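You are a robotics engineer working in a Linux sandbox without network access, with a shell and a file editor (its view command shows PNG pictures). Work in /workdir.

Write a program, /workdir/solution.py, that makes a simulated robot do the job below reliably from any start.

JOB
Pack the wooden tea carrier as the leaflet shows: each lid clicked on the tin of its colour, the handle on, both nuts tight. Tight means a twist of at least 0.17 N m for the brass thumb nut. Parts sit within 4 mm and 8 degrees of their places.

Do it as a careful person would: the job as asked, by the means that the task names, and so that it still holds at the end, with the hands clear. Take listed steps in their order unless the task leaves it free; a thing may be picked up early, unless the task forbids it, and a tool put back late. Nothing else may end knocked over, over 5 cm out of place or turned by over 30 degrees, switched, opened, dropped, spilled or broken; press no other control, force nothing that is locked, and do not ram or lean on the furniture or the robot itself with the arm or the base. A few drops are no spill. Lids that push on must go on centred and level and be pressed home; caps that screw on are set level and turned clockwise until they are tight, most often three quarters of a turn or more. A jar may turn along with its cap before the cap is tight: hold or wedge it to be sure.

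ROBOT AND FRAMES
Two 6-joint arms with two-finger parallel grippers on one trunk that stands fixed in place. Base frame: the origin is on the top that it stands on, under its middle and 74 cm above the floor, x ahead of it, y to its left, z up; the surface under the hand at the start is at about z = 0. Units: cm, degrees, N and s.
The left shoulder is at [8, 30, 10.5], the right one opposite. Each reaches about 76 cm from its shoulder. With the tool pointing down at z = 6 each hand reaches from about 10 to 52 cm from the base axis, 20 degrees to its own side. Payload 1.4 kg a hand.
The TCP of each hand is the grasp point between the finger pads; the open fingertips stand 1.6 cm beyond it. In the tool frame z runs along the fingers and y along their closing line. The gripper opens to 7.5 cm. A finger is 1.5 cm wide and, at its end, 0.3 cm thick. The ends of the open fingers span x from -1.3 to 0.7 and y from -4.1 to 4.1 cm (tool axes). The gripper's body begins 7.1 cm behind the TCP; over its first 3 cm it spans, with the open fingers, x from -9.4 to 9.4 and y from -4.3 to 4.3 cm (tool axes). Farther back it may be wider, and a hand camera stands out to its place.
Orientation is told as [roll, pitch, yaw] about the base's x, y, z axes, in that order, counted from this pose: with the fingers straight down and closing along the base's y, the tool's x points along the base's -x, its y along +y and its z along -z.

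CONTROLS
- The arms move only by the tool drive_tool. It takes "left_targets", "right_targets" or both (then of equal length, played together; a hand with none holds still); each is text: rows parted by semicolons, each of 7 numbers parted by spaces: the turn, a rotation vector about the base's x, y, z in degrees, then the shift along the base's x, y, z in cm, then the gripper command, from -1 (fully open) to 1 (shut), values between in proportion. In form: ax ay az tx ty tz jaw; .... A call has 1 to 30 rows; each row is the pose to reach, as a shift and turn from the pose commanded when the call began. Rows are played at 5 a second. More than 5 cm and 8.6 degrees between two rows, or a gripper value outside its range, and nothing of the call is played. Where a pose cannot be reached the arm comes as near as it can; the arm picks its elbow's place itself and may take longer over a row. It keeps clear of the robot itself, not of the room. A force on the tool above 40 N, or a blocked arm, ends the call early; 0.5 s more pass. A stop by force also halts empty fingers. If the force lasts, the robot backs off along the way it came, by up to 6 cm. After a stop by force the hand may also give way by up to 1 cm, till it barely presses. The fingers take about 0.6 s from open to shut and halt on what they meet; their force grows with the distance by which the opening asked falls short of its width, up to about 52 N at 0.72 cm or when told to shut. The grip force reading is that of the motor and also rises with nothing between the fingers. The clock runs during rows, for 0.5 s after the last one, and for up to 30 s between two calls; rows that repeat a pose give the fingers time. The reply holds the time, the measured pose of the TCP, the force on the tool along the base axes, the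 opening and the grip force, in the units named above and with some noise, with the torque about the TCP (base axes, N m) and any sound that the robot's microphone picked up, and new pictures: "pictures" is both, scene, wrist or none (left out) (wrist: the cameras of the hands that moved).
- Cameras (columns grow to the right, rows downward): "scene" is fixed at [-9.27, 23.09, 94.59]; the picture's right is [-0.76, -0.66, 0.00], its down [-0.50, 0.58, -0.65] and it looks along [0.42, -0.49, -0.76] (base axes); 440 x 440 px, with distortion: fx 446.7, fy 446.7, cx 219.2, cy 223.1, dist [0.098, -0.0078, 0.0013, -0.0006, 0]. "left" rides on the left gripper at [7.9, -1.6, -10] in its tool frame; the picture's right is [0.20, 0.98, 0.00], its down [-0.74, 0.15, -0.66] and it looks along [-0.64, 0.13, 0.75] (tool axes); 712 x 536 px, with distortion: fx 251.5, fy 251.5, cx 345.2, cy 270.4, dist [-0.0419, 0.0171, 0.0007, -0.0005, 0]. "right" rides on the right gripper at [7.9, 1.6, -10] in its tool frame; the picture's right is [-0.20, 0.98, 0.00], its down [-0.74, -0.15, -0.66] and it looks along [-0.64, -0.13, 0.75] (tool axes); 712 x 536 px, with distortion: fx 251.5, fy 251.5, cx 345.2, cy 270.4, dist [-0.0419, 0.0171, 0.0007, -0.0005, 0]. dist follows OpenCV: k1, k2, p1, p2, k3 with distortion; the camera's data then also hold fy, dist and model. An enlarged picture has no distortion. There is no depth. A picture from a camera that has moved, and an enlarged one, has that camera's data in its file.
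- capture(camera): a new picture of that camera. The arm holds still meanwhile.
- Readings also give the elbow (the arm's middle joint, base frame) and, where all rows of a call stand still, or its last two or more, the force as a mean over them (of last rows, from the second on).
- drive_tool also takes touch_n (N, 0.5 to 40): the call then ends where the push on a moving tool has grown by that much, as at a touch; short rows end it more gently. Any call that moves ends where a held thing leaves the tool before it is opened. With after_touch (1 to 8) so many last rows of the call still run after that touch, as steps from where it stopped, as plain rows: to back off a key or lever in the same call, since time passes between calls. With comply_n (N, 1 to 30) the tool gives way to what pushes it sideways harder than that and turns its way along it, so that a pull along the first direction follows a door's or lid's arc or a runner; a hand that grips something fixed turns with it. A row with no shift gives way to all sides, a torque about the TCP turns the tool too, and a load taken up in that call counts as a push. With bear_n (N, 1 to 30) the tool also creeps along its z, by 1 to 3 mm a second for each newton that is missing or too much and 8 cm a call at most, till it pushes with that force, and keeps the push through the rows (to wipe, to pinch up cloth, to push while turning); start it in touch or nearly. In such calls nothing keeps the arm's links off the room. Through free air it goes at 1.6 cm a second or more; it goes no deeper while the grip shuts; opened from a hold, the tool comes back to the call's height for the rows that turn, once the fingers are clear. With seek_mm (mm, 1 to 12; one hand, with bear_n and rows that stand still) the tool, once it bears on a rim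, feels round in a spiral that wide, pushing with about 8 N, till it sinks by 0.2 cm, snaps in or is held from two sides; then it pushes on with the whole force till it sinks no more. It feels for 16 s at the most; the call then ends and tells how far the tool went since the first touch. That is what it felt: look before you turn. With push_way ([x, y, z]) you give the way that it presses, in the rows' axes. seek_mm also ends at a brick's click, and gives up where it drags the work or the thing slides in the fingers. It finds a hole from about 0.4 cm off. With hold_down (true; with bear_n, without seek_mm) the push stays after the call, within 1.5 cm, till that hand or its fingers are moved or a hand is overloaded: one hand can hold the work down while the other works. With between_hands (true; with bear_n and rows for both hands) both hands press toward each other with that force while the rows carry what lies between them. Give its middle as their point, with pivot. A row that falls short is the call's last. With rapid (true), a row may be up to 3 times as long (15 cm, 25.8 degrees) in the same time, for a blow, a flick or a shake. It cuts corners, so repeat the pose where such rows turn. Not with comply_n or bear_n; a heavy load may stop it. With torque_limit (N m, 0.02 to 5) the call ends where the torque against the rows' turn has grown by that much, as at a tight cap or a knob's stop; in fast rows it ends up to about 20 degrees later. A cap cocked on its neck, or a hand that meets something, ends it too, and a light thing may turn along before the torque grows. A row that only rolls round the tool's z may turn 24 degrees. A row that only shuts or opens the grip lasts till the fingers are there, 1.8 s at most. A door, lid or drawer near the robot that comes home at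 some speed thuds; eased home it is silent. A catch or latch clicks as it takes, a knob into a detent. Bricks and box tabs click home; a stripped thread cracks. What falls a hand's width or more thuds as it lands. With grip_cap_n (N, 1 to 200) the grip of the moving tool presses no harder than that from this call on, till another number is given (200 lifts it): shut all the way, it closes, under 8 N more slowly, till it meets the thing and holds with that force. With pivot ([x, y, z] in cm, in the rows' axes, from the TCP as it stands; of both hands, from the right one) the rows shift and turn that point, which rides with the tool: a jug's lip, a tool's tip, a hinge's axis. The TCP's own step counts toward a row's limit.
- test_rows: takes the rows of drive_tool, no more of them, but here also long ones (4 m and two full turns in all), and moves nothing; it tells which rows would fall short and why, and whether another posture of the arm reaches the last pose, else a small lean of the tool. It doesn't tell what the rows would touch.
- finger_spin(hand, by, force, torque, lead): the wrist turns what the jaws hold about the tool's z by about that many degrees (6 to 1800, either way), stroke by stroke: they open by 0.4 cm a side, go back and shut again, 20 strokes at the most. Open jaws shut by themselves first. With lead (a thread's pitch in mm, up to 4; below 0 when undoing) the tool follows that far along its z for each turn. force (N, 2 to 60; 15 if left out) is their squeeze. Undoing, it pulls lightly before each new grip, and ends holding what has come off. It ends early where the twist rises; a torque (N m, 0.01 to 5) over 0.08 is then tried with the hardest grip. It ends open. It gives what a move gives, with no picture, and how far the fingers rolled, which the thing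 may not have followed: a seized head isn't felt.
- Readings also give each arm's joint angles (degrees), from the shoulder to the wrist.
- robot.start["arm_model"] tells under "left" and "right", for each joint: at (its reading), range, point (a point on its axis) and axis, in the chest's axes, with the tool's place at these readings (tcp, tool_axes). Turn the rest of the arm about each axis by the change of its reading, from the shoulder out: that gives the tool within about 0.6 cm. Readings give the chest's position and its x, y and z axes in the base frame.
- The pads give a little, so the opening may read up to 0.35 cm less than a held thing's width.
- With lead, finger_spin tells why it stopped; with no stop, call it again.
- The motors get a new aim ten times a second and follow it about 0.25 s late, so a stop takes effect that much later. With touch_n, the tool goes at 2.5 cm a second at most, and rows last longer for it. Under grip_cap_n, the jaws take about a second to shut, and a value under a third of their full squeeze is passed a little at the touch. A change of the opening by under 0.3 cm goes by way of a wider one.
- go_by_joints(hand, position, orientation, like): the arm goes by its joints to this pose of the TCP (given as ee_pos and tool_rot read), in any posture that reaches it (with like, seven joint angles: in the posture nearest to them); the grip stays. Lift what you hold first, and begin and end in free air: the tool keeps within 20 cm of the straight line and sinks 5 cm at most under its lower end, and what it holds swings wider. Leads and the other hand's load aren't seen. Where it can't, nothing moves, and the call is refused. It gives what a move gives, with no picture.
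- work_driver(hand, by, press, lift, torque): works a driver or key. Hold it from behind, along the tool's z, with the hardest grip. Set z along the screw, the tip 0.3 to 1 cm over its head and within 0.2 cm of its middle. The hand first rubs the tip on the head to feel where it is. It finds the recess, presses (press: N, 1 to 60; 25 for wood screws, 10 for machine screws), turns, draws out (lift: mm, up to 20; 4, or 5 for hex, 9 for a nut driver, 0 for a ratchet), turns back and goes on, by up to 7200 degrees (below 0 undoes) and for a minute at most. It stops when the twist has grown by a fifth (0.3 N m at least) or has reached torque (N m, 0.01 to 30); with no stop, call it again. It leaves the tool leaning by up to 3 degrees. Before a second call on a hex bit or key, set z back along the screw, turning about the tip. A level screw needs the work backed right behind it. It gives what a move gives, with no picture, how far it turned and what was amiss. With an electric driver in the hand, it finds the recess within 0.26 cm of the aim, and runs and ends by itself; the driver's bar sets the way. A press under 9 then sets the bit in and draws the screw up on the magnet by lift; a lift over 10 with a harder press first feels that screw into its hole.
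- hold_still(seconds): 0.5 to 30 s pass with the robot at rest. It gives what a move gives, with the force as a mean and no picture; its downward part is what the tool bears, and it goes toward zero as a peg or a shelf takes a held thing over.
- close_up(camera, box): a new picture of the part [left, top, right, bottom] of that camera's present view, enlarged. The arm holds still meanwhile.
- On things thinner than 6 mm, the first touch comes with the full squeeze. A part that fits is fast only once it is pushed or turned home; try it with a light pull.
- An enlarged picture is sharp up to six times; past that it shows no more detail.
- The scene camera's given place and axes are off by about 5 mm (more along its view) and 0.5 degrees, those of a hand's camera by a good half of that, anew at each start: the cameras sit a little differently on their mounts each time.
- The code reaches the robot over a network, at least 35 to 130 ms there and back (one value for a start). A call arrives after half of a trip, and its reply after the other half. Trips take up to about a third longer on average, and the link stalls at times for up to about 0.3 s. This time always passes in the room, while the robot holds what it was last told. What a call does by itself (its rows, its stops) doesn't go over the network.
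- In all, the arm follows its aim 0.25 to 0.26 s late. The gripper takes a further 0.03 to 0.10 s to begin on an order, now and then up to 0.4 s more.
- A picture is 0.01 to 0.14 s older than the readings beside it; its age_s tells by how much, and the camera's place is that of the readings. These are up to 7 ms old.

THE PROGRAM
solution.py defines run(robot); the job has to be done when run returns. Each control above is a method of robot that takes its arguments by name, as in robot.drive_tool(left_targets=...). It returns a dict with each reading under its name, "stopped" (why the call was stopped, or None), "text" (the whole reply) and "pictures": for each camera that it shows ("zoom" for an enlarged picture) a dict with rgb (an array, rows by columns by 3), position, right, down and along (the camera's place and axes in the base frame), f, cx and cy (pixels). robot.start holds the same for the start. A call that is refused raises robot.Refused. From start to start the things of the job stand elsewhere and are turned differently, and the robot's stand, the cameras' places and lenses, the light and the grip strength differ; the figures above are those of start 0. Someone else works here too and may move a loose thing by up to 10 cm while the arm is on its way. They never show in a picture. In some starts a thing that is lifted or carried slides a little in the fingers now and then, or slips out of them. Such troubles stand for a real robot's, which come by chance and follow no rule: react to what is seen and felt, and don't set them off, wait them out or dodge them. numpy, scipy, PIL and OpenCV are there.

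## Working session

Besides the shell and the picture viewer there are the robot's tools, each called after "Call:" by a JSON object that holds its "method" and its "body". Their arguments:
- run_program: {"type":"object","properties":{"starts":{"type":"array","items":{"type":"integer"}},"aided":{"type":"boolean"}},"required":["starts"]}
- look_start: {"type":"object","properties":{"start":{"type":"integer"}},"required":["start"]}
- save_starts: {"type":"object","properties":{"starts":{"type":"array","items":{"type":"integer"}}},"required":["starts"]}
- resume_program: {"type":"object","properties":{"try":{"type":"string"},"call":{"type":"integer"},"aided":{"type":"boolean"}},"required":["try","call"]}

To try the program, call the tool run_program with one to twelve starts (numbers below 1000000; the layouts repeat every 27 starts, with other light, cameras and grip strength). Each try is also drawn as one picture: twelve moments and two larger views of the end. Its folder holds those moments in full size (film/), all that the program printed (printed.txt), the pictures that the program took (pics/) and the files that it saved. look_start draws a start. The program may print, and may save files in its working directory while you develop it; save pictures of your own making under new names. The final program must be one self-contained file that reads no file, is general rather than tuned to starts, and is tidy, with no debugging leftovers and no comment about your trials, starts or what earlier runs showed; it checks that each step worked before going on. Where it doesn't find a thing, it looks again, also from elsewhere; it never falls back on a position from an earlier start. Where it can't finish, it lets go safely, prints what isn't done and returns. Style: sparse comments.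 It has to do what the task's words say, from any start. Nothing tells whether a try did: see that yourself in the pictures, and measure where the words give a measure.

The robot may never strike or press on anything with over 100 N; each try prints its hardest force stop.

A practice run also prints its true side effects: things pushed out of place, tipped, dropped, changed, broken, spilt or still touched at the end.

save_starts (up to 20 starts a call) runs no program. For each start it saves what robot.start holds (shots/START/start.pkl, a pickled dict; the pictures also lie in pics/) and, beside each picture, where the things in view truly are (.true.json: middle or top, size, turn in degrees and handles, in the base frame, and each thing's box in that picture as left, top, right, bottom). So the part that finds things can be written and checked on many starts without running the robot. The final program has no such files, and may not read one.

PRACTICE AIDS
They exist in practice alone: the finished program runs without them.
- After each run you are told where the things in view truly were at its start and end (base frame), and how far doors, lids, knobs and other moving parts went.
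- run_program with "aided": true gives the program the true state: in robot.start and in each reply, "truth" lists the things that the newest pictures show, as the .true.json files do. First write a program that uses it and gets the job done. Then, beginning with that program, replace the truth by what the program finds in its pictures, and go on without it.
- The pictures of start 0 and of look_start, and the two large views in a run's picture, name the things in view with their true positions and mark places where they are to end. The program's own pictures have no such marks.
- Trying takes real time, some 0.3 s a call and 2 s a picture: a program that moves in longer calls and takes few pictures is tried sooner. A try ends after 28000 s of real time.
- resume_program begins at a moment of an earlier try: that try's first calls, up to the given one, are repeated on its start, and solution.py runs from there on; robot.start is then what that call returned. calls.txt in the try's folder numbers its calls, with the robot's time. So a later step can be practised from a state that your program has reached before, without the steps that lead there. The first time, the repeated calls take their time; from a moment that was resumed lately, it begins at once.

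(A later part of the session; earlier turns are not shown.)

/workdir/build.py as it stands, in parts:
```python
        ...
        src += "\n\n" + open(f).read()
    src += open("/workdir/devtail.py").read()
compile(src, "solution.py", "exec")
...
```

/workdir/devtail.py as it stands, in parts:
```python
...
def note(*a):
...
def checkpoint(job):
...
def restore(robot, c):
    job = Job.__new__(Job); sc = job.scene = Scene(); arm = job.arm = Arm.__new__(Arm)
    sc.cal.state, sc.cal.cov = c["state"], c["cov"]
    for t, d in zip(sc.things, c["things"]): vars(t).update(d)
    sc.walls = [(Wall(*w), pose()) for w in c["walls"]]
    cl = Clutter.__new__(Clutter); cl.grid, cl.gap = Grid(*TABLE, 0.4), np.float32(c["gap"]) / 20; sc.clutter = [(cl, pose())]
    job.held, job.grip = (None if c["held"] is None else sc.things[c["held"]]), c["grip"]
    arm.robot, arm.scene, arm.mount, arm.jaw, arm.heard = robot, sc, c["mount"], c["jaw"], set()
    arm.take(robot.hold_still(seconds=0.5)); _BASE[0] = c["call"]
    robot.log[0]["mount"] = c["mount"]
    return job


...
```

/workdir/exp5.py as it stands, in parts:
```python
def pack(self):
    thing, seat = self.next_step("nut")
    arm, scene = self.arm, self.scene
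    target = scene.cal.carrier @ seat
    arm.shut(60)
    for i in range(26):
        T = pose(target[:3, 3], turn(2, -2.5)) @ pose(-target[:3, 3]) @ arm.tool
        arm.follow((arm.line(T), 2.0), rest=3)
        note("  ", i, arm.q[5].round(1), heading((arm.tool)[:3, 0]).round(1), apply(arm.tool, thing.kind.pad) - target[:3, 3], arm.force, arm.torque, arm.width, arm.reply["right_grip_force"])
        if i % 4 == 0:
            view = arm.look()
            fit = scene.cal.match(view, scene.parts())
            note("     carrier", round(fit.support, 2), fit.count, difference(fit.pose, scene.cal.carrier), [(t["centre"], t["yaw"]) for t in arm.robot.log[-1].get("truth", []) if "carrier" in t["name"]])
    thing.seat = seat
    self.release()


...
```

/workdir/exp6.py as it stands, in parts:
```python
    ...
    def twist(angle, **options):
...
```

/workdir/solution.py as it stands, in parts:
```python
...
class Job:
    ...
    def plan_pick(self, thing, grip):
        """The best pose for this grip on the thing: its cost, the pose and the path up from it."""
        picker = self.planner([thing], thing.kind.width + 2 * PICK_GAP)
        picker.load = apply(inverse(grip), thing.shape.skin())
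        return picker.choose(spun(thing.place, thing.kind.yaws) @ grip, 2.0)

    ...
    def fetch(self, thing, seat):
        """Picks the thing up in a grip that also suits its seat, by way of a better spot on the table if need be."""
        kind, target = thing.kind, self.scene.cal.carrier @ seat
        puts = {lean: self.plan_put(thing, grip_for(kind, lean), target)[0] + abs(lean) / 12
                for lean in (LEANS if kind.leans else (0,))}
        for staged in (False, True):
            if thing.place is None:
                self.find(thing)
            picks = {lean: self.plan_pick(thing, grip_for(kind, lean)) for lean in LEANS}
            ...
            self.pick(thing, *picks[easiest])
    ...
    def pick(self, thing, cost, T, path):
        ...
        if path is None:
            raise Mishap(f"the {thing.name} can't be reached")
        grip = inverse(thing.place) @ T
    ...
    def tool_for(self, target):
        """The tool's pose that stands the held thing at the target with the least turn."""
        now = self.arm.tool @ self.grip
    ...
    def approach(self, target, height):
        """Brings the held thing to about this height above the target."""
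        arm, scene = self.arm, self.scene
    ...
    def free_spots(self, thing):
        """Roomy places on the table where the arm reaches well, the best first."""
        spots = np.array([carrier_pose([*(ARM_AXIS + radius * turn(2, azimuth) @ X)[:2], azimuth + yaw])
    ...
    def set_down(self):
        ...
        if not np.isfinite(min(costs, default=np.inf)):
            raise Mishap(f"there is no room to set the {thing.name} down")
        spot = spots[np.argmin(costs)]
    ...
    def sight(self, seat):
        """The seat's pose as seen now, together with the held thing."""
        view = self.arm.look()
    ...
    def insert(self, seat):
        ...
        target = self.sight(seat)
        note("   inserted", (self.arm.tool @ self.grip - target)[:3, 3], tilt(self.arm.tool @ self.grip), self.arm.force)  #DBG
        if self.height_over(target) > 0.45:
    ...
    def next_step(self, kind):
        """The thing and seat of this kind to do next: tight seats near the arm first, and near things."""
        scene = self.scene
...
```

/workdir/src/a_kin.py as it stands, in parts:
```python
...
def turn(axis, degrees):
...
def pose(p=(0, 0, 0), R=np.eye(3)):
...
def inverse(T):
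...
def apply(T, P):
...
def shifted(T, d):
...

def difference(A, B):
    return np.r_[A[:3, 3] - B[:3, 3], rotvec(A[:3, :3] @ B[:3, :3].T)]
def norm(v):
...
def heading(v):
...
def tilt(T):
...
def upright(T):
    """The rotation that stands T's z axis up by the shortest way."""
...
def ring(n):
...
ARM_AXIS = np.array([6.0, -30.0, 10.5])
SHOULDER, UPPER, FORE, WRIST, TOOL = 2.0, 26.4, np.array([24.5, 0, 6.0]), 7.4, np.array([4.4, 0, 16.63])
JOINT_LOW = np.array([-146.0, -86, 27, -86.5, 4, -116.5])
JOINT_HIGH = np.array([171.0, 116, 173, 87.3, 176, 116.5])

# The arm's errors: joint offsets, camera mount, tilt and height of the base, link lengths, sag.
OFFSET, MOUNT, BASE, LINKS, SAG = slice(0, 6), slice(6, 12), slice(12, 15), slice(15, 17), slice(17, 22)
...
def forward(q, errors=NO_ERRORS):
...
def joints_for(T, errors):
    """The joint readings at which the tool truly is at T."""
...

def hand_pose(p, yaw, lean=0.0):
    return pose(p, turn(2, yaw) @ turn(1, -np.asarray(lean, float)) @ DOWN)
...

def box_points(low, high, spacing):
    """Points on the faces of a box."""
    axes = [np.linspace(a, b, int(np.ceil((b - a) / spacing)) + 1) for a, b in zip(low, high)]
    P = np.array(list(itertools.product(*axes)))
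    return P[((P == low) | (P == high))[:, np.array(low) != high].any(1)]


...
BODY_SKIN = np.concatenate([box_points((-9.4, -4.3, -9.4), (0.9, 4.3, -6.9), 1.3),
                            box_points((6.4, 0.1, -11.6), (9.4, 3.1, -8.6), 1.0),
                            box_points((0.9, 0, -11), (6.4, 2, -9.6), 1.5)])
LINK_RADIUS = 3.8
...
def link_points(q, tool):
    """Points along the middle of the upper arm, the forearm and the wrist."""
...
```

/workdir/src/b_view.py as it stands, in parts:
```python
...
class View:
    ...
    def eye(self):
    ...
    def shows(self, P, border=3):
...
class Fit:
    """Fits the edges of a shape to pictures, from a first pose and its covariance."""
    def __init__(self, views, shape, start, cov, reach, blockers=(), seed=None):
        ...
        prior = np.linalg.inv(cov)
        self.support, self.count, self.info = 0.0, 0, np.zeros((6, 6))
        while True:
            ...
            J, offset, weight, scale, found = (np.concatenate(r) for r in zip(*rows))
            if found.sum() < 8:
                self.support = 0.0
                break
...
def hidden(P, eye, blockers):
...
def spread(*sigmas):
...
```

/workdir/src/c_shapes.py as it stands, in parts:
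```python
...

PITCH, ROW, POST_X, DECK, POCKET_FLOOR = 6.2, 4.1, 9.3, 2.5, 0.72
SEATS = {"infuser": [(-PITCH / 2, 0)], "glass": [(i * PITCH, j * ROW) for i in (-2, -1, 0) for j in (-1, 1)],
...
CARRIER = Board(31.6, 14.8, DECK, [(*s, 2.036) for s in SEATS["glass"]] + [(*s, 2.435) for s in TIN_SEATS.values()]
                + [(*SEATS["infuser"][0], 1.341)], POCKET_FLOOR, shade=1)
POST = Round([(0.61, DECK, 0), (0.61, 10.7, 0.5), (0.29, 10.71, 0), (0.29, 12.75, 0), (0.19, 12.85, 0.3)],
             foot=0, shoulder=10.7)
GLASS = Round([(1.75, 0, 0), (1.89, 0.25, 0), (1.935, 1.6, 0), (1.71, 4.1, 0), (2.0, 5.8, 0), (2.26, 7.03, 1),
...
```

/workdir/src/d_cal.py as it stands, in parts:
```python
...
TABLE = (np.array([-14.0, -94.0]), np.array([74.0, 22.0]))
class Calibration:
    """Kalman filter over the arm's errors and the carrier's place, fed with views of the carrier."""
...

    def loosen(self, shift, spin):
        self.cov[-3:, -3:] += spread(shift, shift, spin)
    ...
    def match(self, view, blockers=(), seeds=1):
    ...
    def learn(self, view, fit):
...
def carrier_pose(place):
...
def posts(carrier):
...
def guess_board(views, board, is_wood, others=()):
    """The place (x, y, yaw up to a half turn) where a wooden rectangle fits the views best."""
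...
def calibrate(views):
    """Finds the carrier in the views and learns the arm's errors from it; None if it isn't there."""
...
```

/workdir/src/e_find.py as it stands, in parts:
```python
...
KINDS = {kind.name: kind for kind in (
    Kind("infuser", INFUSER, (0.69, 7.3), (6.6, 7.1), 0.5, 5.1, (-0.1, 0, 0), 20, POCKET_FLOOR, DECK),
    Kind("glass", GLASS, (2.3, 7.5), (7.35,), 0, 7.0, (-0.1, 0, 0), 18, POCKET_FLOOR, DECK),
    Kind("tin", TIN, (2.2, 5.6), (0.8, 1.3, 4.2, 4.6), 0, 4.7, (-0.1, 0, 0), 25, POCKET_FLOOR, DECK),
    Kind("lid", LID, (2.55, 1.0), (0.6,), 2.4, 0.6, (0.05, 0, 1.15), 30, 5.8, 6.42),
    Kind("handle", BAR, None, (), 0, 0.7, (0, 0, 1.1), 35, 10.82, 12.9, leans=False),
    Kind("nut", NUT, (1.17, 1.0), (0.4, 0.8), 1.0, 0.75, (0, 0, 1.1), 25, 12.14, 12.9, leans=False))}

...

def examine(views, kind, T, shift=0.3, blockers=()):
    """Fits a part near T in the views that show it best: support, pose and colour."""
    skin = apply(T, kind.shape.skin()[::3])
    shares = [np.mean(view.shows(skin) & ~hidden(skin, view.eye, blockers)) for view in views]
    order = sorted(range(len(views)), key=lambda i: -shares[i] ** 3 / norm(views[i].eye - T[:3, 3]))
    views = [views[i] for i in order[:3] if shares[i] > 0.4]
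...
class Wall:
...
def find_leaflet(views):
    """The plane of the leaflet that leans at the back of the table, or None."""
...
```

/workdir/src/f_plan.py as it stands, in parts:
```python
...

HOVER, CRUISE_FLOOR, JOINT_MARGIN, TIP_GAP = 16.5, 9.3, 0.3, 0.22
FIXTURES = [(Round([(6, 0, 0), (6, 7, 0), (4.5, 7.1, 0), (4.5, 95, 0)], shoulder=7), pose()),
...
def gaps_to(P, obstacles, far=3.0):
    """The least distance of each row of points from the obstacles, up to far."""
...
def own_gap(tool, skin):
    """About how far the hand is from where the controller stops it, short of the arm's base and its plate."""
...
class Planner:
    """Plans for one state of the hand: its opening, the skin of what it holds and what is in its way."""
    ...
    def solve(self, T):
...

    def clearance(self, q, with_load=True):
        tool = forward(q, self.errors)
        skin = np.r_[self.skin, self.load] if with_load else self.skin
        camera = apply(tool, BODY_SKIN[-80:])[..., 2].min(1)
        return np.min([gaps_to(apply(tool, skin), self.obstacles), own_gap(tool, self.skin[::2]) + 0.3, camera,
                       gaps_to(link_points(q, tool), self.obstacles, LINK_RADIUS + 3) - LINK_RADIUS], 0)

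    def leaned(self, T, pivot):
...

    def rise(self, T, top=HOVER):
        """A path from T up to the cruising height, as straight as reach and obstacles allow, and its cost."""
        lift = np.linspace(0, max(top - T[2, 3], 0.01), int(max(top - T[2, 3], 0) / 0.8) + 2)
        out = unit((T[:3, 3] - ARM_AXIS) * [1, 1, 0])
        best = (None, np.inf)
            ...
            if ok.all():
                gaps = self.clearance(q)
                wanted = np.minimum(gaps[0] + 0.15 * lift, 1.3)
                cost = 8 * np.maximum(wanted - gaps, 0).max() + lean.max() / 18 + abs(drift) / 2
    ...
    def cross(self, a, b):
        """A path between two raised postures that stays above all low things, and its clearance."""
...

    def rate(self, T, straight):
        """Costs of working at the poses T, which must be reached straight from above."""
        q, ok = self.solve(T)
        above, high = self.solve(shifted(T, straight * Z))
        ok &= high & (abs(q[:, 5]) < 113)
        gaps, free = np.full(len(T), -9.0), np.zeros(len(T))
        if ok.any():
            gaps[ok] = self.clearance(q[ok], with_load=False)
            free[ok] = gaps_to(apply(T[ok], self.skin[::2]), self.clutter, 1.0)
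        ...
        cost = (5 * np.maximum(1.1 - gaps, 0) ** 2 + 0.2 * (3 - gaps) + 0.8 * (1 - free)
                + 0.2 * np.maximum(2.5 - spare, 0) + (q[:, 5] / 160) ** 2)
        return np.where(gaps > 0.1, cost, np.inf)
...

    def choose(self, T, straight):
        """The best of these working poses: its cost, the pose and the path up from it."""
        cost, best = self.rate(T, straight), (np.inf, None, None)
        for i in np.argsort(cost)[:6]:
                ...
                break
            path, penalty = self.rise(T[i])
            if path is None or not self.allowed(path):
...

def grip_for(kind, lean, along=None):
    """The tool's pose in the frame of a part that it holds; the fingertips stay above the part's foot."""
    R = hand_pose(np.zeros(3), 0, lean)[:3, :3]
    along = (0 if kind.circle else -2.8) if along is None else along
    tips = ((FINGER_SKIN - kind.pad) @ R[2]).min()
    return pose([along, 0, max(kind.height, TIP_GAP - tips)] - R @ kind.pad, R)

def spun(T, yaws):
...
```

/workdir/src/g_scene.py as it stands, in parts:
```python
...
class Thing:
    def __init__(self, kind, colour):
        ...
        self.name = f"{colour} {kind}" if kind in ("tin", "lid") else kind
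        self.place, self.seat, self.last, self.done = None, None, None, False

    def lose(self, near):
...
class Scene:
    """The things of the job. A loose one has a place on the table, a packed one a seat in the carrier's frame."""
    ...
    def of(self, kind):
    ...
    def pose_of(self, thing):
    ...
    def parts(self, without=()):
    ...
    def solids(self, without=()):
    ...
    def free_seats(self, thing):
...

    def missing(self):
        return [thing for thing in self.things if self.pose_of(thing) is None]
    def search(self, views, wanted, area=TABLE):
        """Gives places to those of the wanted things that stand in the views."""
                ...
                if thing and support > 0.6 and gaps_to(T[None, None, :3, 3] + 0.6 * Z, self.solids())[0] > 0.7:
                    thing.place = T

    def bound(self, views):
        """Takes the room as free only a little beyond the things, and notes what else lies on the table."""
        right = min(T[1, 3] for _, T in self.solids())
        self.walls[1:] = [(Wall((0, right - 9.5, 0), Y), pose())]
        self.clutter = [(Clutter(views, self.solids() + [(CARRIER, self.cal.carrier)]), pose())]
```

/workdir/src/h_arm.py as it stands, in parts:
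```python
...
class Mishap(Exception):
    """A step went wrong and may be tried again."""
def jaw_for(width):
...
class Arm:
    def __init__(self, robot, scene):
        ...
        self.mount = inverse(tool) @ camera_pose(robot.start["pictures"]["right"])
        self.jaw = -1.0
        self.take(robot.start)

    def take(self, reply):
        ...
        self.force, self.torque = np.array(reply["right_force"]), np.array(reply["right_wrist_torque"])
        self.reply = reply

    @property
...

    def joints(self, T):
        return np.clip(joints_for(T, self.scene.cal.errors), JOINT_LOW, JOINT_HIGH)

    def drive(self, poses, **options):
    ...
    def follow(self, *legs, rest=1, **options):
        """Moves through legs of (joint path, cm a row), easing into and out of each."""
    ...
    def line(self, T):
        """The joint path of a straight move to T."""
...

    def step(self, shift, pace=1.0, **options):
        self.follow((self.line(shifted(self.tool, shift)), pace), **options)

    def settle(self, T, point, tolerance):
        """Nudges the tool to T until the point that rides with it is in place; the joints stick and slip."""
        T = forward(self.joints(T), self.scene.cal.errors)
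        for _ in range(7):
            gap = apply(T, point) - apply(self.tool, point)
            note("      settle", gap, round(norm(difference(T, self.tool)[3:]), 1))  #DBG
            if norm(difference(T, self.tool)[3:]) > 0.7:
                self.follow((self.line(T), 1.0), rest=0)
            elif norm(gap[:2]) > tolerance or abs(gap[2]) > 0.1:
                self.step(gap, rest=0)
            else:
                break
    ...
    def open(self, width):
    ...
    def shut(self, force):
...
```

```bash
cd /workdir && cp -r src src_old && python3 - <<'E'
def edit(p, pairs):
    s=open(p).read()
    for a,b in pairs:
        assert s.count(a)==1,(p,a,s.count(a))
        s=s.replace(a,b)
    open(p,'w').write(s)
edit('src/a_kin.py',[('-86, 27,','-86, 33,'),
('''def hand_pose(''','''def eased(T, errors):
    """The poses T, leaned outward as far as the wrist needs to reach them, and that lean."""
    lean = 0.0
    for _ in range(3):
        q = joints_for(T, errors)
        more = np.maximum(q[..., 3] - JOINT_HIGH[3] + 2 * JOINT_MARGIN, 0) / 1.25
        facing = turn(2, q[..., 0])
        T = pose(T[..., :3, 3], facing @ turn(1, -more) @ np.swapaxes(facing, -1, -2) @ T[..., :3, :3])
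        lean = lean + more
    return T, lean


def hand_pose('''),
('''176, 116.5])
''','''176, 116.5])
JOINT_MARGIN = 0.3
'''),
('''float)




def box_points''','''float)


def box_points'''),
('''def difference(A, B):''','''def turned_about(T, point, R):
    return pose(point, R) @ pose(-point) @ T


def difference(A, B):''')])
edit('src/b_view.py',[('''            if found.sum() < 8:
                self.support = 0.0''','''            self.expected = len(found)
            if found.sum() < 8:
                self.support, self.count = 0.0, 0'''),
("self.support, self.count, self.info = 0.0, 0, np.zeros((6, 6))","self.info = np.zeros((6, 6))")])
edit('src/c_shapes.py',[("(0.61, 10.7, 0.5), (0.29, 10.71, 0)","(0.61, 10.75, 0.5), (0.29, 10.76, 0)"),("shoulder=10.7)","shoulder=10.75)")])
edit('src/e_find.py',[("35, 10.82, 12.9","45, 10.82, 12.9"),("25, 12.14, 12.9","45, 12.14, 12.9"),("(-0.1, 0, 0), 18,","(-0.1, 0, 0), 20,"),
('''def examine(views,''','''def share_seen(view, shape, T, blockers):
    skin = apply(T, shape.skin()[::3])
    return np.mean(view.shows(skin) & ~hidden(skin, view.eye, blockers))


def examine(views,'''),
('''    skin = apply(T, kind.shape.skin()[::3])
    shares = [np.mean(view.shows(skin) & ~hidden(skin, view.eye, blockers)) for view in views]
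''','''    shares = [share_seen(view, kind.shape, T, blockers) for view in views]
''')])
edit('src/f_plan.py',[("HOVER, CRUISE_FLOOR, JOINT_MARGIN, TIP_GAP = 16.5, 9.3, 0.3, 0.22","HOVER, CRUISE_FLOOR, TIP_GAP, MOST_EASE = 16.5, 9.3, 0.22, 4.0"),
('''    def clearance(self, q, with_load=True):
        tool = forward(q, self.errors)
        skin = np.r_[self.skin, self.load] if with_load else self.skin
        camera = apply(tool, BODY_SKIN[-80:])[..., 2].min(1)
        return np.min([gaps_to(apply(tool, skin), self.obstacles), own_gap(tool, self.skin[::2]) + 0.3, camera,
                       gaps_to(link_points(q, tool), self.obstacles, LINK_RADIUS + 3) - LINK_RADIUS], 0)
''','''    def clearance(self, q, slack=0.0):
        """The least gap of arm, hand and load in each posture; the load's counts as wider by slack."""
        tool = forward(q, self.errors)
        gaps = [gaps_to(apply(tool, self.skin), self.obstacles), own_gap(tool, self.skin[::2]) + 0.3,
                apply(tool, BODY_SKIN[-80:])[..., 2].min(1),
                gaps_to(link_points(q, tool), self.obstacles, LINK_RADIUS + 3) - LINK_RADIUS]
        if len(self.load) and np.isfinite(slack).all():
            gaps.append(gaps_to(apply(tool, self.load), self.obstacles) + slack)
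        return np.min(gaps, 0)
'''),
('''    def rise(self, T, top=HOVER):
        """A path from T up to the cruising height, as straight as reach and obstacles allow, and its cost."""
        lift = np.linspace(0, max(top - T[2, 3], 0.01), int(max(top - T[2, 3], 0) / 0.8) + 2)
''','''    def rise(self, T, depth=0.0):
        """A path from T, depth deep in a seat, up to the cruising height, as straight as may be, and its cost."""
        height = max(HOVER - T[2, 3], 0.01)
        lift = np.linspace(0, height, int(height / 0.8) + 2)
'''),
("gaps = self.clearance(q)\n                wanted","gaps = self.clearance(q, np.maximum(1.3 + depth - lift, 0))\n                wanted"),
('''    def rate(self, T, straight):
        """Costs of working at the poses T, which must be reached straight from above."""
        q, ok = self.solve(T)
        above, high = self.solve(shifted(T, straight * Z))
        ok &= high & (abs(q[:, 5]) < 113)
''','''    def rate(self, T, depth, roll):
        """Costs of working at the poses T, which must be reached straight from above."""
        q, ok = self.solve(eased(T, self.errors)[0])
        raised, lean = eased(shifted(T, (depth + 0.4) * Z), self.errors)
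        above, high = self.solve(raised)
        ok &= high & (abs(q[:, 5]) < roll) & (lean < MOST_EASE)
'''),
("self.clearance(q[ok], with_load=False)","self.clearance(q[ok], np.inf)"),
("+ (q[:, 5] / 160) ** 2)","+ (q[:, 5] / 160) ** 2 + lean)"),
('''    def choose(self, T, straight):''','''    def choose(self, T, depth, roll=113):'''),
("self.rate(T, straight), (np.inf, None, None)","self.rate(T, depth, roll), (np.inf, None, None)"),
("self.rise(T[i])","self.rise(T[i], depth)"),
('''def grip_for(kind, lean, along=None):''','''def grip_for(kind, lean):'''),
('''    along = (0 if kind.circle else -2.8) if along is None else along
''',''),
("pose([along, 0, max(","pose([0 if kind.circle else -2.8, 0, max("),
])
edit('src/g_scene.py',[('''        self.place, self.seat, self.last, self.done = None, None, None, False
''','''        self.place, self.seat, self.last, self.done, self.mishaps = None, None, None, False, 0
'''),
('''    def missing(self):''','''    def loose(self):
        return [thing for thing in self.things if thing.seat is None and thing.place is not None]

    def missing(self):'''),
('''        self.walls[1:] = [(Wall((0, right - 9.5, 0), Y), pose())]
''','''        self.walls[1:] = [(Wall((0, right - 9.5, 0), Y), pose())]
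'''),
('''                    thing.place = T

''','''                    thing.place = T
                    for wall, _ in self.walls[1:]:
                        wall.point[1] = min(wall.point[1], T[1, 3] - 7)

''')])
edit('src/h_arm.py',[("        self.jaw = -1.0\n","        self.jaw, self.snapped = -1.0, False\n"),
("        self.reply = reply\n","        self.snapped |= \"snap\" in reply.get(\"text\", \"\")\n        self.reply = reply  #DBG\n"),
("np.clip(joints_for(T, self.scene.cal.errors), JOINT_LOW, JOINT_HIGH)","np.clip(joints_for(eased(T, errors)[0], errors), JOINT_LOW, JOINT_HIGH)"),
("    def joints(self, T):\n","    def joints(self, T):\n        errors = self.scene.cal.errors\n"),
('''    def step(self, shift, pace=1.0, **options):
        self.follow((self.line(shifted(self.tool, shift)), pace), **options)

    def settle(self, T, point, tolerance):
        """Nudges the tool to T until the point that rides with it is in place; the joints stick and slip."""
        T = forward(self.joints(T), self.scene.cal.errors)
        for _ in range(7):
            gap = apply(T, point) - apply(self.tool, point)
            note("      settle", gap, round(norm(difference(T, self.tool)[3:]), 1))  #DBG
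            if norm(difference(T, self.tool)[3:]) > 0.7:
                self.follow((self.line(T), 1.0), rest=0)
            elif norm(gap[:2]) > tolerance or abs(gap[2]) > 0.1:
                self.step(gap, rest=0)
''','''    def swing(self, centre, angle, roll=103):
        """The joint path that turns the tool about the upright through centre, as far as the wrist rolls."""
        angles = np.linspace(0, angle, int(abs(angle) / 4) + 2)[1:]
        q = self.joints(shifted(turned_about(self.tool, centre, turn(2, angles)), THREAD * angles[:, None] / 360 * Z))
        return q[np.logical_and.accumulate(-np.sign(angle) * q[:, 5] < roll)]

    def step(self, shift, pace=1.0):
        self.follow((self.line(shifted(self.tool, shift)), pace), rest=0)

    def settle(self, T, points, tolerance):
        """Nudges the tool to T until the points that ride with it are in place; the joints stick and slip."""
        goal = forward(self.joints(T), self.scene.cal.errors)
        T = shifted(goal, (apply(T, points) - apply(goal, points)).mean(0))
        for _ in range(7):
            gaps = apply(T, points) - apply(self.tool, points)
            gap = gaps.mean(0)
            note("      settle", gap, round(norm(difference(T, self.tool)[3:]), 1))  #DBG
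            if norm(difference(T, self.tool)[3:]) > 0.7 or norm((gaps - gap)[:, :2]).max() > tolerance:
                self.follow((self.line(T), 1.0), rest=0)
            elif norm(gap[:2]) > tolerance or abs(gap[2]) > 0.1:
                self.step(gap)
''')])
edit('src/c_shapes.py',[("PITCH, ROW, POST_X, DECK, POCKET_FLOOR = 6.2, 4.1, 9.3, 2.5, 0.72","PITCH, ROW, POST_X, DECK, POCKET_FLOOR, THREAD = 6.2, 4.1, 9.3, 2.5, 0.72, 0.1")])
edit('devtail.py',[("arm.jaw, arm.heard = robot, sc, c[\"mount\"], c[\"jaw\"], set()","arm.jaw, arm.snapped = robot, sc, c[\"mount\"], c[\"jaw\"], False")])
E
cat > src/i_job.py <<'E'


# ---------------------------------------------------------------- getting about and looking

FAST, CARRY, SLOW = 3.8, 2.8, 1.6
NEAR_LOOKS = [(azimuth, -20, 104, 86, 90, 0) for azimuth in (-95, -60, -25, 12, 50)]
FAR_LOOKS = [(azimuth, 10, 68, 86, 90, 0) for azimuth in (35, 5, -25, -55)]
HIGH_LOOKS = [(-50, 15, 64, 86, 55, 100), (-10, 12, 68, 86, 60, 100), (25, 12, 68, 86, 70, 105),
              (25, 12, 68, 86, 120, -100), (-15, 12, 68, 86, 115, -105), (-50, 12, 68, 86, 115, -105)]
MORE_LOOKS = [(azimuth, -5, 86, 86, 90, 0) for azimuth in (40, 15, -10, -40, -70, -100)]


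def looks_at(place):
    """Raised postures from which the hand camera sees this place on the table from different sides."""
    azimuth, radius = heading(place - ARM_AXIS[:2]), norm(place - ARM_AXIS[:2])
    for swing, q5, q6, back in ((0, 90, 0, 12), (-25, 70, -75, 2), (25, 110, 75, 2), (12, 90, 0, 20), (-12, 90, 0, 4)):
        q2 = np.interp(radius - back, (8, 20, 30, 42), (-36, -14, 6, 26))
        yield np.clip(azimuth + swing, -100, 55), q2, 81 - q2, 86, q5, q6


class Looker:
    """Moves the hand safely and keeps the scene up to date. The grip is the held thing's pose in the tool's frame."""

    def __init__(self, robot):
        self.scene = Scene()
        self.arm = Arm(robot, self.scene)
        self.held, self.grip = None, None

    def planner(self, without=(), width=None):
        load = apply(self.grip, self.held.shape.skin()) if self.held else np.zeros((0, 3))
        return Planner(self.scene, self.arm, [self.held, *without], width or self.arm.width, load)

    def move(self, *legs, **options):
        self.arm.follow(*legs, **options)
        if self.held and self.arm.width < self.held.kind.width - 1.6:
            thing, self.held = self.held, None
            thing.lose(self.arm.tool[:2, 3])
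            raise Mishap(f"the {thing.name} slipped out")
        if self.arm.stopped and not {"touch_n", "torque_limit"} & set(options):
            raise Mishap(f"the arm was stopped ({self.arm.stopped})")

    def lift(self, height, pace=0.5):
        self.move((self.arm.line(shifted(self.arm.tool, height * Z)), pace), rest=0)

    def creep(self, T, touch, step=1.0):
        """Moves straight to T unless something is in the way. Friction alone may stop the arm, so it tries again."""
        for _ in range(6):
            before = self.arm.read[:3, 3]
            self.move((self.arm.line(T), step), touch_n=touch)
            if not self.arm.stopped:
                return True
            if norm(self.arm.read[:3, 3] - before) < 0.08:
                if touch > 11:
                    break
                touch += 4
        return False

    def way_up(self, planner):
        tool = self.arm.tool
        if tool[2, 3] > HOVER - 1:
            return self.arm.q[None]
        path = planner.rise(tool)[0]
        return self.arm.line(shifted(tool, (HOVER - tool[2, 3]) * Z)) if path is None else path[1:]

    def travel(self, q):
        """Goes up to the cruising height, then over to q."""
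        planner = self.planner()
        up = self.way_up(planner)
        path, gap = planner.cross(up[-1], np.array(q, float))
        note("   cross gap", round(gap, 2))  #DBG
        if gap < min(0.5, planner.clearance(up[-1:])[0] - 0.1):
            raise Mishap("the way isn't clear")
        self.move((up, SLOW), (path[1:], CARRY if self.held else FAST))

    def views_from(self, postures):
        for q in postures:
            if self.planner().clearance(np.array([q], float))[0] > 2.5:
                self.travel(q)
                yield self.arm.look()

    def survey(self):
        """Looks over the table, calibrates the arm on the carrier and finds the things."""
        arm, scene = self.arm, self.scene
        self.move(([arm.q + [0, -3, -14, (86 - arm.q[3]) / 2, 0, 0]], SLOW))
        views, cal = [], None
        for postures in (NEAR_LOOKS + FAR_LOOKS, MORE_LOOKS):
            for q in postures:
                self.move(([q], FAST))
                views.append(arm.look())
            cal, leaflet = calibrate(views), None
            if cal and (leaflet := find_leaflet([view.place(cal.errors) for view in views[2:]])):
                break
        if not leaflet:
            raise Mishap(f"the {'leaflet' if cal else 'carrier'} wasn't found")
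        scene.cal, scene.walls = cal, [(leaflet, pose())]
        for view in self.views_from(HIGH_LOOKS):
            views.append(view)
            self.track_carrier(view)
        scene.search([view.place(cal.errors) for view in views], scene.missing())
        if scene.missing():
            views += self.views_from(MORE_LOOKS)
            scene.search(views, scene.missing())
        scene.bound(views)
        note("survey", scene.cal.state, leaflet.point, leaflet.normal, len(views), [t.name for t in scene.missing()])  #DBG

    def in_front(self, view):
        return self.scene.parts([self.held]) + ([(self.held.shape, view.tool @ self.grip)] if self.held else [])

    def track_carrier(self, view):
        """The carrier's pose as this view has it, or None if it isn't there; it also improves the calibration."""
        cal = self.scene.cal
        cal.loosen(0.03, 0.05)
        fit = cal.match(view, self.in_front(view))
        note("   carrier", view.number, round(fit.support, 2), fit.count, difference(fit.pose, cal.carrier), np.sqrt(np.diag(fit.cov)))  #DBG
        if fit.support < 0.55 or fit.count < 50:
            return None if fit.support < 0.4 and fit.expected > 70 else cal.carrier
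        relative = inverse(view.camera) @ fit.pose
        cal.learn(view, fit)
        return view.place(cal.errors).camera @ relative

    def find_carrier(self):
        """Finds the carrier anew after it has been moved."""
        scene, views = self.scene, []
        known, last = scene.cal, scene.cal.state[-3:]
        for view in self.views_from(looks_at(last[:2])):
            views.append(view)
            guess = guess_board(views, CARRIER, dark_wood)
            guess[2] = last[2] + (guess[2] - last[2] + 90) % 180 - 90
            for place in (last, guess):
                scene.cal = known.moved(place)
                fit = scene.cal.match(view, self.in_front(view), seeds=8)
                note("   refind", view.number, place, round(fit.support, 2), fit.count, difference(fit.pose, scene.cal.carrier))  #DBG
                if fit.support > 0.7 and fit.count > 120:
                    return scene.cal.learn(view, fit)
                scene.cal = known
        raise Mishap("the carrier wasn't found")

    def locate(self, thing):
        """Looks where a loose thing is now, and whether its neighbours still stand where they did."""
        scene = self.scene
        for _ in range(2):
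            view, T = self.arm.look(), thing.place
            for _ in range(3):
                before = T
                support, T, _ = examine([view], thing.kind, T, 0.3, scene.blockers([thing]))
                note("   locate", view.number, thing.name, round(support, 2), difference(T, thing.place))  #DBG
                if norm(difference(T, before)[:2]) < 0.15:
                    break
            if support > 0.4:
                thing.place = T
                break
        gone = [] if support > 0.4 else [thing]
        for other in scene.loose():
            blockers = scene.solids([other]) + [(CARRIER, scene.cal.carrier)]
            if (not gone and 0 < norm(other.place[:2, 3] - thing.place[:2, 3]) < 20
                    and share_seen(view, other.shape, other.place, blockers) > 0.9):
                support = examine([view], other.kind, other.place, 0.5, blockers)[0]
                note("      near", other.name, round(support, 2))  #DBG
                gone += [other] * bool(support < 0.25)
        for other in gone:
            other.lose(other.place[:2, 3])
            raise Mishap(f"the {other.name} isn't where it was")

    def track_grip(self, view):
        """Measures how the held thing sits in the fingers; it may have slid or swung."""
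        thing, axes = self.held, np.kron(np.eye(2), view.tool[:3, :3])
        cov = axes @ spread(0.25, 0.12, 0.25, 0.7, 2.5, 0.01 if thing.kind.circle else 1) @ axes.T
        blockers = [(CARRIER, self.scene.cal.carrier)] + posts(self.scene.cal.carrier)

        def fit_from(swing, slide):
            T = view.tool @ shifted(turned_about(self.grip, thing.kind.pad, turn(1, swing)), slide)
            lever = np.eye(6)
            lever[:3, 3:] = np.radians(np.cross(np.eye(3), T[:3, 3] - apply(view.tool, thing.kind.pad))).T
            return Fit([view], thing.shape, T, lever @ cov @ lever.T, 0.4, blockers)

        fit = fit_from(0, 0)
        note("   grip", view.number, round(fit.support, 2), fit.count, axes.T @ difference(fit.pose, view.tool @ self.grip))  #DBG
        if fit.support < 0.75:
            slides = 0.55 * np.array([0 * Z, Z, -Z, X, -X, 2 * Z])
            swings = range(-12, 13, 6) if fit.support > 0.5 else range(-42, 43, 7)
            best = max((fit_from(swing, slide) for swing in swings for slide in slides), key=lambda other: other.support)
            note("   regrip", round(best.support, 2), best.count, axes.T @ difference(best.pose, view.tool @ self.grip))  #DBG
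            fit = best if best.support > fit.support + 0.1 else fit
        if fit.support > 0.45:
            self.grip = inverse(view.tool) @ fit.pose
        return fit.support > 0.45

    def find(self, thing):
        """Looks for a lost thing, first around where it was last known to be, then all over the table."""
        sweeps = [(MORE_LOOKS + FAR_LOOKS + NEAR_LOOKS[::-1], TABLE)]
        if thing.last is not None:
            sweeps.insert(0, (looks_at(thing.last), (thing.last - 16, thing.last + 16)))
        for postures, area in sweeps:
            views = []
            for view in self.views_from(postures):
                views.append(view)
                if len(views) > 1:
                    self.scene.search(views[-5:], [thing], area)
                if thing.place is not None:
                    return True
        return False

    def seated(self, thing):
        """Whether the thing is seen in its seat, from where the hand is or from elsewhere."""
        scene = self.scene
        for view in itertools.chain([self.arm.look()], self.views_from(looks_at(scene.pose_of(thing)[:2, 3]))):
            carrier = self.track_carrier(view)
            T = (scene.cal.carrier if carrier is None else carrier) @ thing.seat
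            blockers = scene.solids([thing]) + [(CARRIER, scene.cal.carrier)]
            fit = Fit([view], thing.shape, T, spread(.15, .15, .3, 1.5, 1.5, .3), 0.3, blockers)
            note("   seated", view.number, round(fit.support, 2), fit.count, difference(fit.pose, T))  #DBG
            if fit.support > 0.5 and fit.count > 25 and abs(fit.pose - T)[:3, 3].max() < 0.33 and tilt(fit.pose) < 4:
                return True
        return False
E
cat > src/j_job.py <<'E'


# ---------------------------------------------------------------- picking up and setting down

LEANS = (0, 6, 12, 18, 24, 30, 36, 42, -8, -16)
RELEASE_GAP, PICK_GAP = 0.35, 0.75


class Mover(Looker):
    def plan_pick(self, thing, lean, without=()):
        """The best pose for this grip on the thing: its cost, the pose and the path up from it."""
        grip = grip_for(thing.kind, lean)
        picker = self.planner([thing, *without], thing.kind.width + 2 * PICK_GAP)
        picker.load = apply(inverse(grip), thing.shape.skin())
        return picker.choose(spun(thing.place, thing.kind.yaws) @ grip, 1.5)

    def easiest_pick(self, thing, without=()):
        picks = {lean: self.plan_pick(thing, lean, without) for lean in LEANS}
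        return picks[min(picks, key=lambda lean: picks[lean][0] + abs(lean) / 24)]

    def plan_put(self, thing, grip, target):
        below = [other for other in self.scene.things if other.seat is not None
                 and norm(self.scene.pose_of(other)[:2, 3] - target[:2, 3]) < 1]
        putter = self.planner([thing, *below], thing.kind.width + 2 * RELEASE_GAP)
        putter.load = apply(inverse(grip), thing.shape.skin())
        roll = 35 if thing.kind.name == "nut" and target[2, 3] > DECK else 113
        return putter.choose(spun(target, thing.kind.yaws) @ grip, thing.kind.rim, roll)

    def fetch(self, thing, seat):
        """Picks the thing up in a grip that also suits its seat, by way of a better spot on the table if need be."""
        kind, target = thing.kind, self.scene.cal.carrier @ seat
        puts = {lean: self.plan_put(thing, grip_for(kind, lean), target)[0] + abs(lean) / 12
                for lean in (LEANS if kind.leans else (0,))}
        for staged in (False, True):
            easiest = self.easiest_pick(thing)
            if easiest[2] is None:
                self.unblock(thing)
                easiest = self.easiest_pick(thing)
            picks = {lean: self.plan_pick(thing, lean) for lean in puts}
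            lean = min(puts, key=lambda lean: picks[lean][0] + puts[lean])
            note("fetch", thing.name, "picks", np.array([p[0] for p in picks.values()]), "puts", np.array(list(puts.values())), lean, round(easiest[0], 2))  #DBG
            if not np.isfinite(min(puts.values())):
                raise Mishap(f"the place of the {thing.name} can't be reached")
            if staged or picks[lean][0] + puts[lean] < easiest[0] + min(puts.values()) + 3:
                return self.pick(thing, picks[lean])
            self.pick(thing, easiest)
            self.set_down()

    def unblock(self, thing):
        """Sets aside a neighbour that keeps the hand from the thing."""
        for other in sorted(self.scene.loose(), key=lambda other: norm(other.place[:2, 3] - thing.place[:2, 3]))[1:5]:
            if self.easiest_pick(thing, [other])[2] is not None and self.set_aside(other):
                return

    def set_aside(self, thing, keep_clear=()):
        plan = self.easiest_pick(thing)
        if plan[2] is not None:
            keep_clear = [(thing.shape, thing.place), *keep_clear]
            self.pick(thing, plan)
            self.set_down(keep_clear)
        return plan[2] is not None

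    def descend(self, path, height):
        heights = forward(path, self.scene.cal.errors)[:, 2, 3]
        self.move((path[heights >= min(height, heights[-1])][::-1], SLOW))

    def close_on(self, T, pad, width, force, name):
        """Takes the open fingers the last bit of the way to T and shuts them."""
        if not self.creep(shifted(T, 0.3 * Z), 10):
            raise Mishap(f"the fingers met something at the {name}")
        self.arm.settle(T, pad[None], 0.1)
        self.arm.shut(force)
        note("   shut", self.arm.width, self.arm.reply["right_grip_force"], difference(self.arm.tool, T))  #DBG
        if abs(self.arm.width - width + 0.15) > 0.5:
            self.arm.open(width + 2 * PICK_GAP)
            raise Mishap(f"the {name} wasn't gripped")

    def pick(self, thing, plan):
        kind, (_, T, path) = thing.kind, plan
        if path is None:
            raise Mishap(f"the {thing.name} can't be reached")
        grip = inverse(thing.place) @ T
        note("pick", thing.name, thing.place[:2, 3], "cost", round(_, 2), "q", path[0].round(), path[-1].round())  #DBG
        self.arm.jaw = jaw_for(kind.width + 2 * PICK_GAP)
        self.travel(path[-1])
        self.locate(thing)
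        self.descend(path, thing.shape.height + 2.8)
        self.locate(thing)
        self.close_on(thing.place @ grip, kind.pad, kind.width, kind.force, thing.name)
        grip = inverse(self.arm.tool) @ thing.place
        self.held, self.grip = thing, shifted(grip, -apply(grip, grip_for(kind, 0)[:3, 3])[1] * Y)

    def tool_for(self, target):
        """The tool's pose that stands the held thing at the target with the least turn."""
        now = self.arm.tool @ self.grip
        R = upright(now) @ now[:3, :3]
        if not self.held.kind.circle:
            R = turn(2, (heading(target[:3, 0]) - heading(R[:, 0]) + 90) % 180 - 90) @ R
        return pose(target[:3, 3], R) @ inverse(self.grip)

    def height_over(self, target):
        return (self.arm.tool @ self.grip - target)[2, 3]

    def approach(self, target, height):
        """Brings the held thing to about this height above the target."""
        thing = self.held
        for look in (True, False):
            cost, T, path = self.plan_put(thing, inverse(self.grip), target())
            if path is None:
                raise Mishap(f"the {thing.name} can't be put in place in this grip")
            note("put", thing.name, "cost", round(cost, 2), "q", path[0].round(), path[-1].round())  #DBG
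            if look or abs(path[-1] - self.arm.q).max() > 4:
                self.travel(path[-1])
            if look:
                view = self.arm.look()
                self.track_grip(view)
                if self.track_carrier(view) is None:
                    self.find_carrier()
        self.descend(path, T[2, 3] + height)

    def free_spots(self, thing, keep_clear):
        """Roomy places on the table where the arm reaches well, the best first."""
        spots = np.array([carrier_pose([*(ARM_AXIS + radius * turn(2, azimuth) @ X)[:2], azimuth + yaw])
                          for radius in range(22, 46, 3) for azimuth in range(-85, 60, 6)
                          for yaw in ((0,) if thing.kind.circle else (0, 45, -45))])
        obstacles = [*self.scene.obstacles([thing]), *self.scene.clutter, *keep_clear]
        room = gaps_to(apply(spots, thing.shape.skin()[::2]), obstacles, 6.0)
        cost = norm(spots[:, :2, 3] - self.arm.tool[:2, 3]) / 60 + abs(norm(spots[:, :2, 3] - ARM_AXIS[:2]) - 28) / 10 - room
        return spots[[i for i in np.argsort(cost) if room[i] > 1.5]]

    def set_down(self, keep_clear=()):
        thing = self.held
        spots = self.free_spots(thing, keep_clear)[:12]
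        costs = [self.plan_put(thing, inverse(self.grip), spot)[0] + 0.2 * i for i, spot in enumerate(spots)]
        if not np.isfinite(min(costs, default=np.inf)):
            raise Mishap(f"there is no room to set the {thing.name} down")
        spot = spots[np.argmin(costs)]
        self.approach(lambda: spot, 2.0)
        self.track_grip(self.arm.look())
        self.move((self.arm.line(self.tool_for(shifted(spot, 1.2 * Z))), SLOW))
        self.creep(self.tool_for(shifted(spot, -0.3 * Z)), 6, 0.4)
        T = self.arm.tool @ self.grip
        thing.place = carrier_pose([*T[:2, 3], heading(T[:3, 0])])
        self.held = None
        self.withdraw([thing])

    def withdraw(self, without):
        if self.arm.jaw == 1:
            self.arm.open(self.arm.width + 0.15 + 2 * RELEASE_GAP)
        self.move((self.way_up(self.planner(without)), SLOW))


# ---------------------------------------------------------------- the job

AIMS = np.r_[np.zeros((3, 3)), 0.07 * ring(4), 0.14 * ring(6)]
TIGHT = 0.36  # N m as read; joint friction may make up about 0.08 of it
NEAREST_POCKET = 12.0


class Job(Mover):
    def make_room(self):
        """Turns the carrier a little outward if a pocket is too near the arm, and frees the handle if it lies close by."""
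        scene = self.scene

        def nearest(T):
            return norm(apply(T, np.c_[CARRIER.pockets[:, :2], np.zeros(len(CARRIER.pockets))])[:, :2] - ARM_AXIS[:2]).min()

        near, far = sorted((T[:3, 3] for _, T in posts(scene.cal.carrier)), key=lambda post: norm(post - ARM_AXIS))
        if nearest(scene.cal.carrier) < NEAREST_POCKET:
            angle = min(np.arange(-12, 12.1), key=lambda a: abs(nearest(turned_about(scene.cal.carrier, far, turn(2, a))) - 13.5))
            goal = [(CARRIER, turned_about(scene.cal.carrier, far, turn(2, angle)))]
            for thing in scene.loose():
                if gaps_to(apply(thing.place, thing.shape.skin())[None], goal)[0] < 1.2:
                    self.set_aside(thing, goal)
            self.drag(near, far, angle)
        for bar in scene.of("handle"):
            middle = apply(bar.place, np.outer([-5, 0, 5], X) + Z) if bar.place is not None else None
            if middle is not None and gaps_to(middle[None], [(CARRIER, scene.cal.carrier)], 6)[0] < 5:
                self.set_aside(bar)

    def drag(self, post, pivot, angle):
        """Slides the empty carrier round the pivot by one of its posts."""
        arm, width = self.arm, 2 * POST.radius
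        planner = self.planner(width=width + 3)
        planner.obstacles = [(shape, T) for shape, T in planner.obstacles if shape is not POST or norm(T[:3, 3] - post) > 1]
        _, T, path = planner.choose(hand_pose(post + 8 * Z, np.arange(0, 360, 7.5)), 1.5, roll=100)
        if path is None:
            raise Mishap("the carrier can't be reached")
        note("drag", post, angle, path[0].round(), path[-1].round())  #DBG
        arm.jaw = jaw_for(width + 3)
        self.travel(path[-1])
        self.track_carrier(arm.look())
        self.descend(path, 9.5)
        self.close_on(T, np.zeros(3), width, 20, "post")
        self.move((arm.joints(turned_about(arm.tool, pivot, turn(2, np.linspace(0, angle, 6)[1:]))), 0.4))
        T = turned_about(self.scene.cal.carrier, pivot, turn(2, angle))
        self.scene.cal = self.scene.cal.moved([*T[:2, 3], heading(T[:3, 0])])
        arm.open(width + 3)
        self.move((arm.line(shifted(arm.tool, (HOVER - arm.tool[2, 3]) * Z)), SLOW))
        self.find_carrier()

    def sight(self, seat):
        """The seat's pose as seen now, together with the held thing."""
        view = self.arm.look()
        if not self.track_grip(view):
            raise Mishap(f"the {self.held.name} isn't seen in the fingers")
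        carrier = self.track_carrier(view)
        if carrier is None:
            raise Mishap("the carrier isn't where it was")
        return carrier @ seat

    def aims(self, seat):
        """Holds the thing just above its seat, again and again with a slightly different aim."""
        kind = self.held.kind
        self.approach(lambda: self.scene.cal.carrier @ seat, kind.rim + 0.8)
        for offset in AIMS:
            target = self.sight(seat)
            points = apply(self.grip, np.zeros((1, 3)) if kind.circle else np.outer([-POST_X, POST_X], X))
            self.arm.settle(shifted(self.tool_for(target), offset + (kind.rim + 0.2) * Z), points, 0.05)
            yield target
        raise Mishap(f"the {self.held.name} didn't go into place")

    def lower(self, target, floor, stride, until):
        """Lowers the held thing in short steps, at most to this height over the target; returns the way commanded."""
        start = asked = self.height_over(target)
        while asked > floor + 0.01 and not until(self.height_over(target) - asked):
            drop = min(stride, asked - floor)
            self.lift(-drop, 0.4)
            asked -= drop
            note("   lower", round(asked, 2), (self.arm.tool @ self.grip - target)[:3, 3], self.arm.force)  #DBG
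        return start - asked

    def insert(self, seat):
        for target in self.aims(seat):
            drop = self.lower(target, 0.05, 0.55, lambda lag: lag > 0.3)
            if self.height_over(target) < 0.3:
                miss = self.arm.tool @ self.grip - target
                target = self.sight(seat)
                note("   inserted", (self.arm.tool @ self.grip - target)[:3, 3], round(tilt(self.arm.tool @ self.grip), 1))  #DBG
                if self.height_over(target) < 0.5 and tilt(self.arm.tool @ self.grip) < MOST_EASE + 1:
                    return
            self.lift(drop)

    def cap(self, seat):
        arm = self.arm
        arm.snapped = False
        for target in self.aims(seat):
            drop = self.lower(target, 0.3, 0.55, lambda lag: lag > 0.3)
            drop += self.lower(target, -0.6, 0.2, lambda lag: arm.snapped or arm.force[2] > 18)
            if arm.snapped:
                self.lift(-0.15)
                return self.lift(0.3)
            self.lift(drop)

    def start_nut(self, seat):
        """Sets the nut on its stud and turns it until a light pull finds it held."""
        arm = self.arm
        for target in self.aims(seat):
            drop = self.lower(target, 0.55, 0.4, lambda lag: False)
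            drop += self.lower(target, 0.0, 0.15, lambda lag: arm.force[2] > 4 or lag > 0.25)
            self.move((arm.swing((arm.tool @ self.grip)[:3, 3], -60), CARRY))
            height = self.height_over(target)
            self.lift(0.45)
            note("   pull", round(height, 2), round(self.height_over(target) - height, 2), arm.force)  #DBG
            if self.height_over(target) - height < 0.2 and arm.force[2] < -3:
                return self.lift(-0.3)
            self.move((arm.swing((arm.tool @ self.grip)[:3, 3], 60), CARRY))
            self.lift(drop - 0.45)

    def tighten(self, nut):
        """Turns the started nut down, stroke by stroke, until it bears the twist."""
        arm, kind, turns = self.arm, nut.kind, 0
        grip = shifted(grip_for(kind, 0), 0.2 * Z)
        while turns < 10:
            arm.open(kind.width + 1.1)
            self.move(([arm.q, *arm.swing(self.scene.pose_of(nut)[:3, 3], 260)], FAST))
            self.track_carrier(arm.look())
            target = self.scene.pose_of(nut)
            yaw = heading((inverse(target) @ arm.tool @ inverse(grip))[:3, 0])
            arm.settle(spun(target, yaw) @ grip, kind.pad[None], 0.08)
            arm.shut(kind.force)
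            if abs(arm.width - kind.width + 0.15) > 0.4:
                raise Mishap("the nut wasn't gripped")
            start = arm.tool
            tight = self.stroke(target[:3, 3])
            turns += (heading(start[:3, 0]) - heading(arm.tool[:3, 0]) + 20) % 360 / 360 - 20 / 360
            note("   stroke", round(turns, 2), apply(arm.tool, kind.pad) - target[:3, 3], arm.force, arm.torque, arm.width)  #DBG
            if tight:
                return
        raise Mishap("the nut doesn't get tight")

    def stroke(self, centre):
        """Turns the nut as far as the wrist goes, in small steps once it resists; True if it is tight."""
        arm = self.arm
        for _ in range(40):
            resists = arm.stopped or arm.torque[2] > 0.14
            path = arm.swing(centre, -3, 114) if resists else arm.swing(centre, -260)
            if len(path) < (1 if resists else 3):
                break
            if resists:
                self.move((path, 1.0), rest=3)
                note("      twist", arm.q[5].round(), arm.torque, arm.force)  #DBG
                if arm.torque[2] > TIGHT:
                    return True
            else:
                self.move((path, CARRY), torque_limit=0.12)
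        return False

    def place(self, thing, seat):
        put = {"lid": self.cap, "nut": self.start_nut}.get(thing.kind.name, self.insert)
        self.fetch(thing, seat)
        put(seat)
        thing.place, thing.seat, self.held = None, seat, None
        if thing.kind.name == "nut":
            self.tighten(thing)
        self.withdraw([thing])
        if not self.seated(thing):
            raise Mishap(f"the {thing.name} doesn't sit in its place")
        thing.done = True

    def recover(self, thing):
        """After a mishap: frees the hand and makes sure where everything is."""
        scene = self.scene
        if self.held:
            self.set_down()
        self.withdraw([thing])
        if thing and thing.seat is not None:
            seat = thing.seat
            thing.lose(scene.pose_of(thing)[:2, 3])
            if not self.find(thing):
                thing.seat = seat
                return False
        return True

    def next_step(self, kind):
        """The thing and seat of this kind to do next: tight seats near the arm first, and near things."""
        scene = self.scene

        def cost(step):
            thing, seat = step
            near = 70 if thing.place is None else norm(thing.place[:2, 3] - ARM_AXIS[:2])
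            return norm((scene.cal.carrier @ seat)[:2, 3] - ARM_AXIS[:2]) + near / 10 + 5 * thing.mishaps

        return min(((t, seat) for t in scene.of(kind) if not t.done for seat in scene.free_seats(t)), key=cost, default=None)

    def attempt(self, thing, action):
        """Runs one step on an up-to-date scene; after a mishap it recovers. False means giving up."""
        for _ in range(4):
            try:
                if action is None:
                    return self.recover(thing)
                for lost in self.scene.missing():
                    if not self.find(lost):
                        print(f"the {lost.name} wasn't found")
                        return False
                action()
                return True
            except Mishap as mishap:
                print(mishap)
                note("MISHAP", mishap)  #DBG
                if action and thing:
                    thing.mishaps += 1
                action = None
        return False

    def pack(self):
        for kind in ("infuser", "glass", "tin", "lid", "handle", "nut"):
            while step := self.next_step(kind):
                checkpoint(self)  #DBG
                if step[0].mishaps > 5 or not self.attempt(step[0], lambda: self.place(*step)):
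                    return
        checkpoint(self)  #DBG


def run(robot):
    job = Job(robot)
    try:
        job.survey()
        job.attempt(None, job.make_room)
        job.pack()
        next(job.views_from(looks_at(job.scene.cal.carrier[:2, 3])), None)
    except Mishap as mishap:
        print(mishap)
    left = [thing.name for thing in job.scene.things if not thing.done]
    print("not done: " + ", ".join(left) if left else "the carrier is packed")
E
python3 - <<'E'
p='/workdir/src/d_cal.py'; s=open(p).read()
s=s.replace('''    def loosen(self, shift, spin):''','''    def moved(self, place):
        """A copy for a carrier that now stands at about this place."""
        other = Calibration(place)
        other.state[:-3], other.cov = self.errors, self.cov.copy()
        other.loosen(0.7, 2.5)
        return other

    def loosen(self, shift, spin):''')
open(p,'w').write(s.rstrip()+"\n")
p='/workdir/src/e_find.py'; s=open(p).read(); open(p,'w').write("\n\n"+s.lstrip())
p='/workdir/src/j_job.py'; s=open(p).read(); s=s.replace("                miss = self.arm.tool @ self.grip - target\n",""); open(p,'w').write(s)
E
python3 build.py
```

```text
(no output)
```

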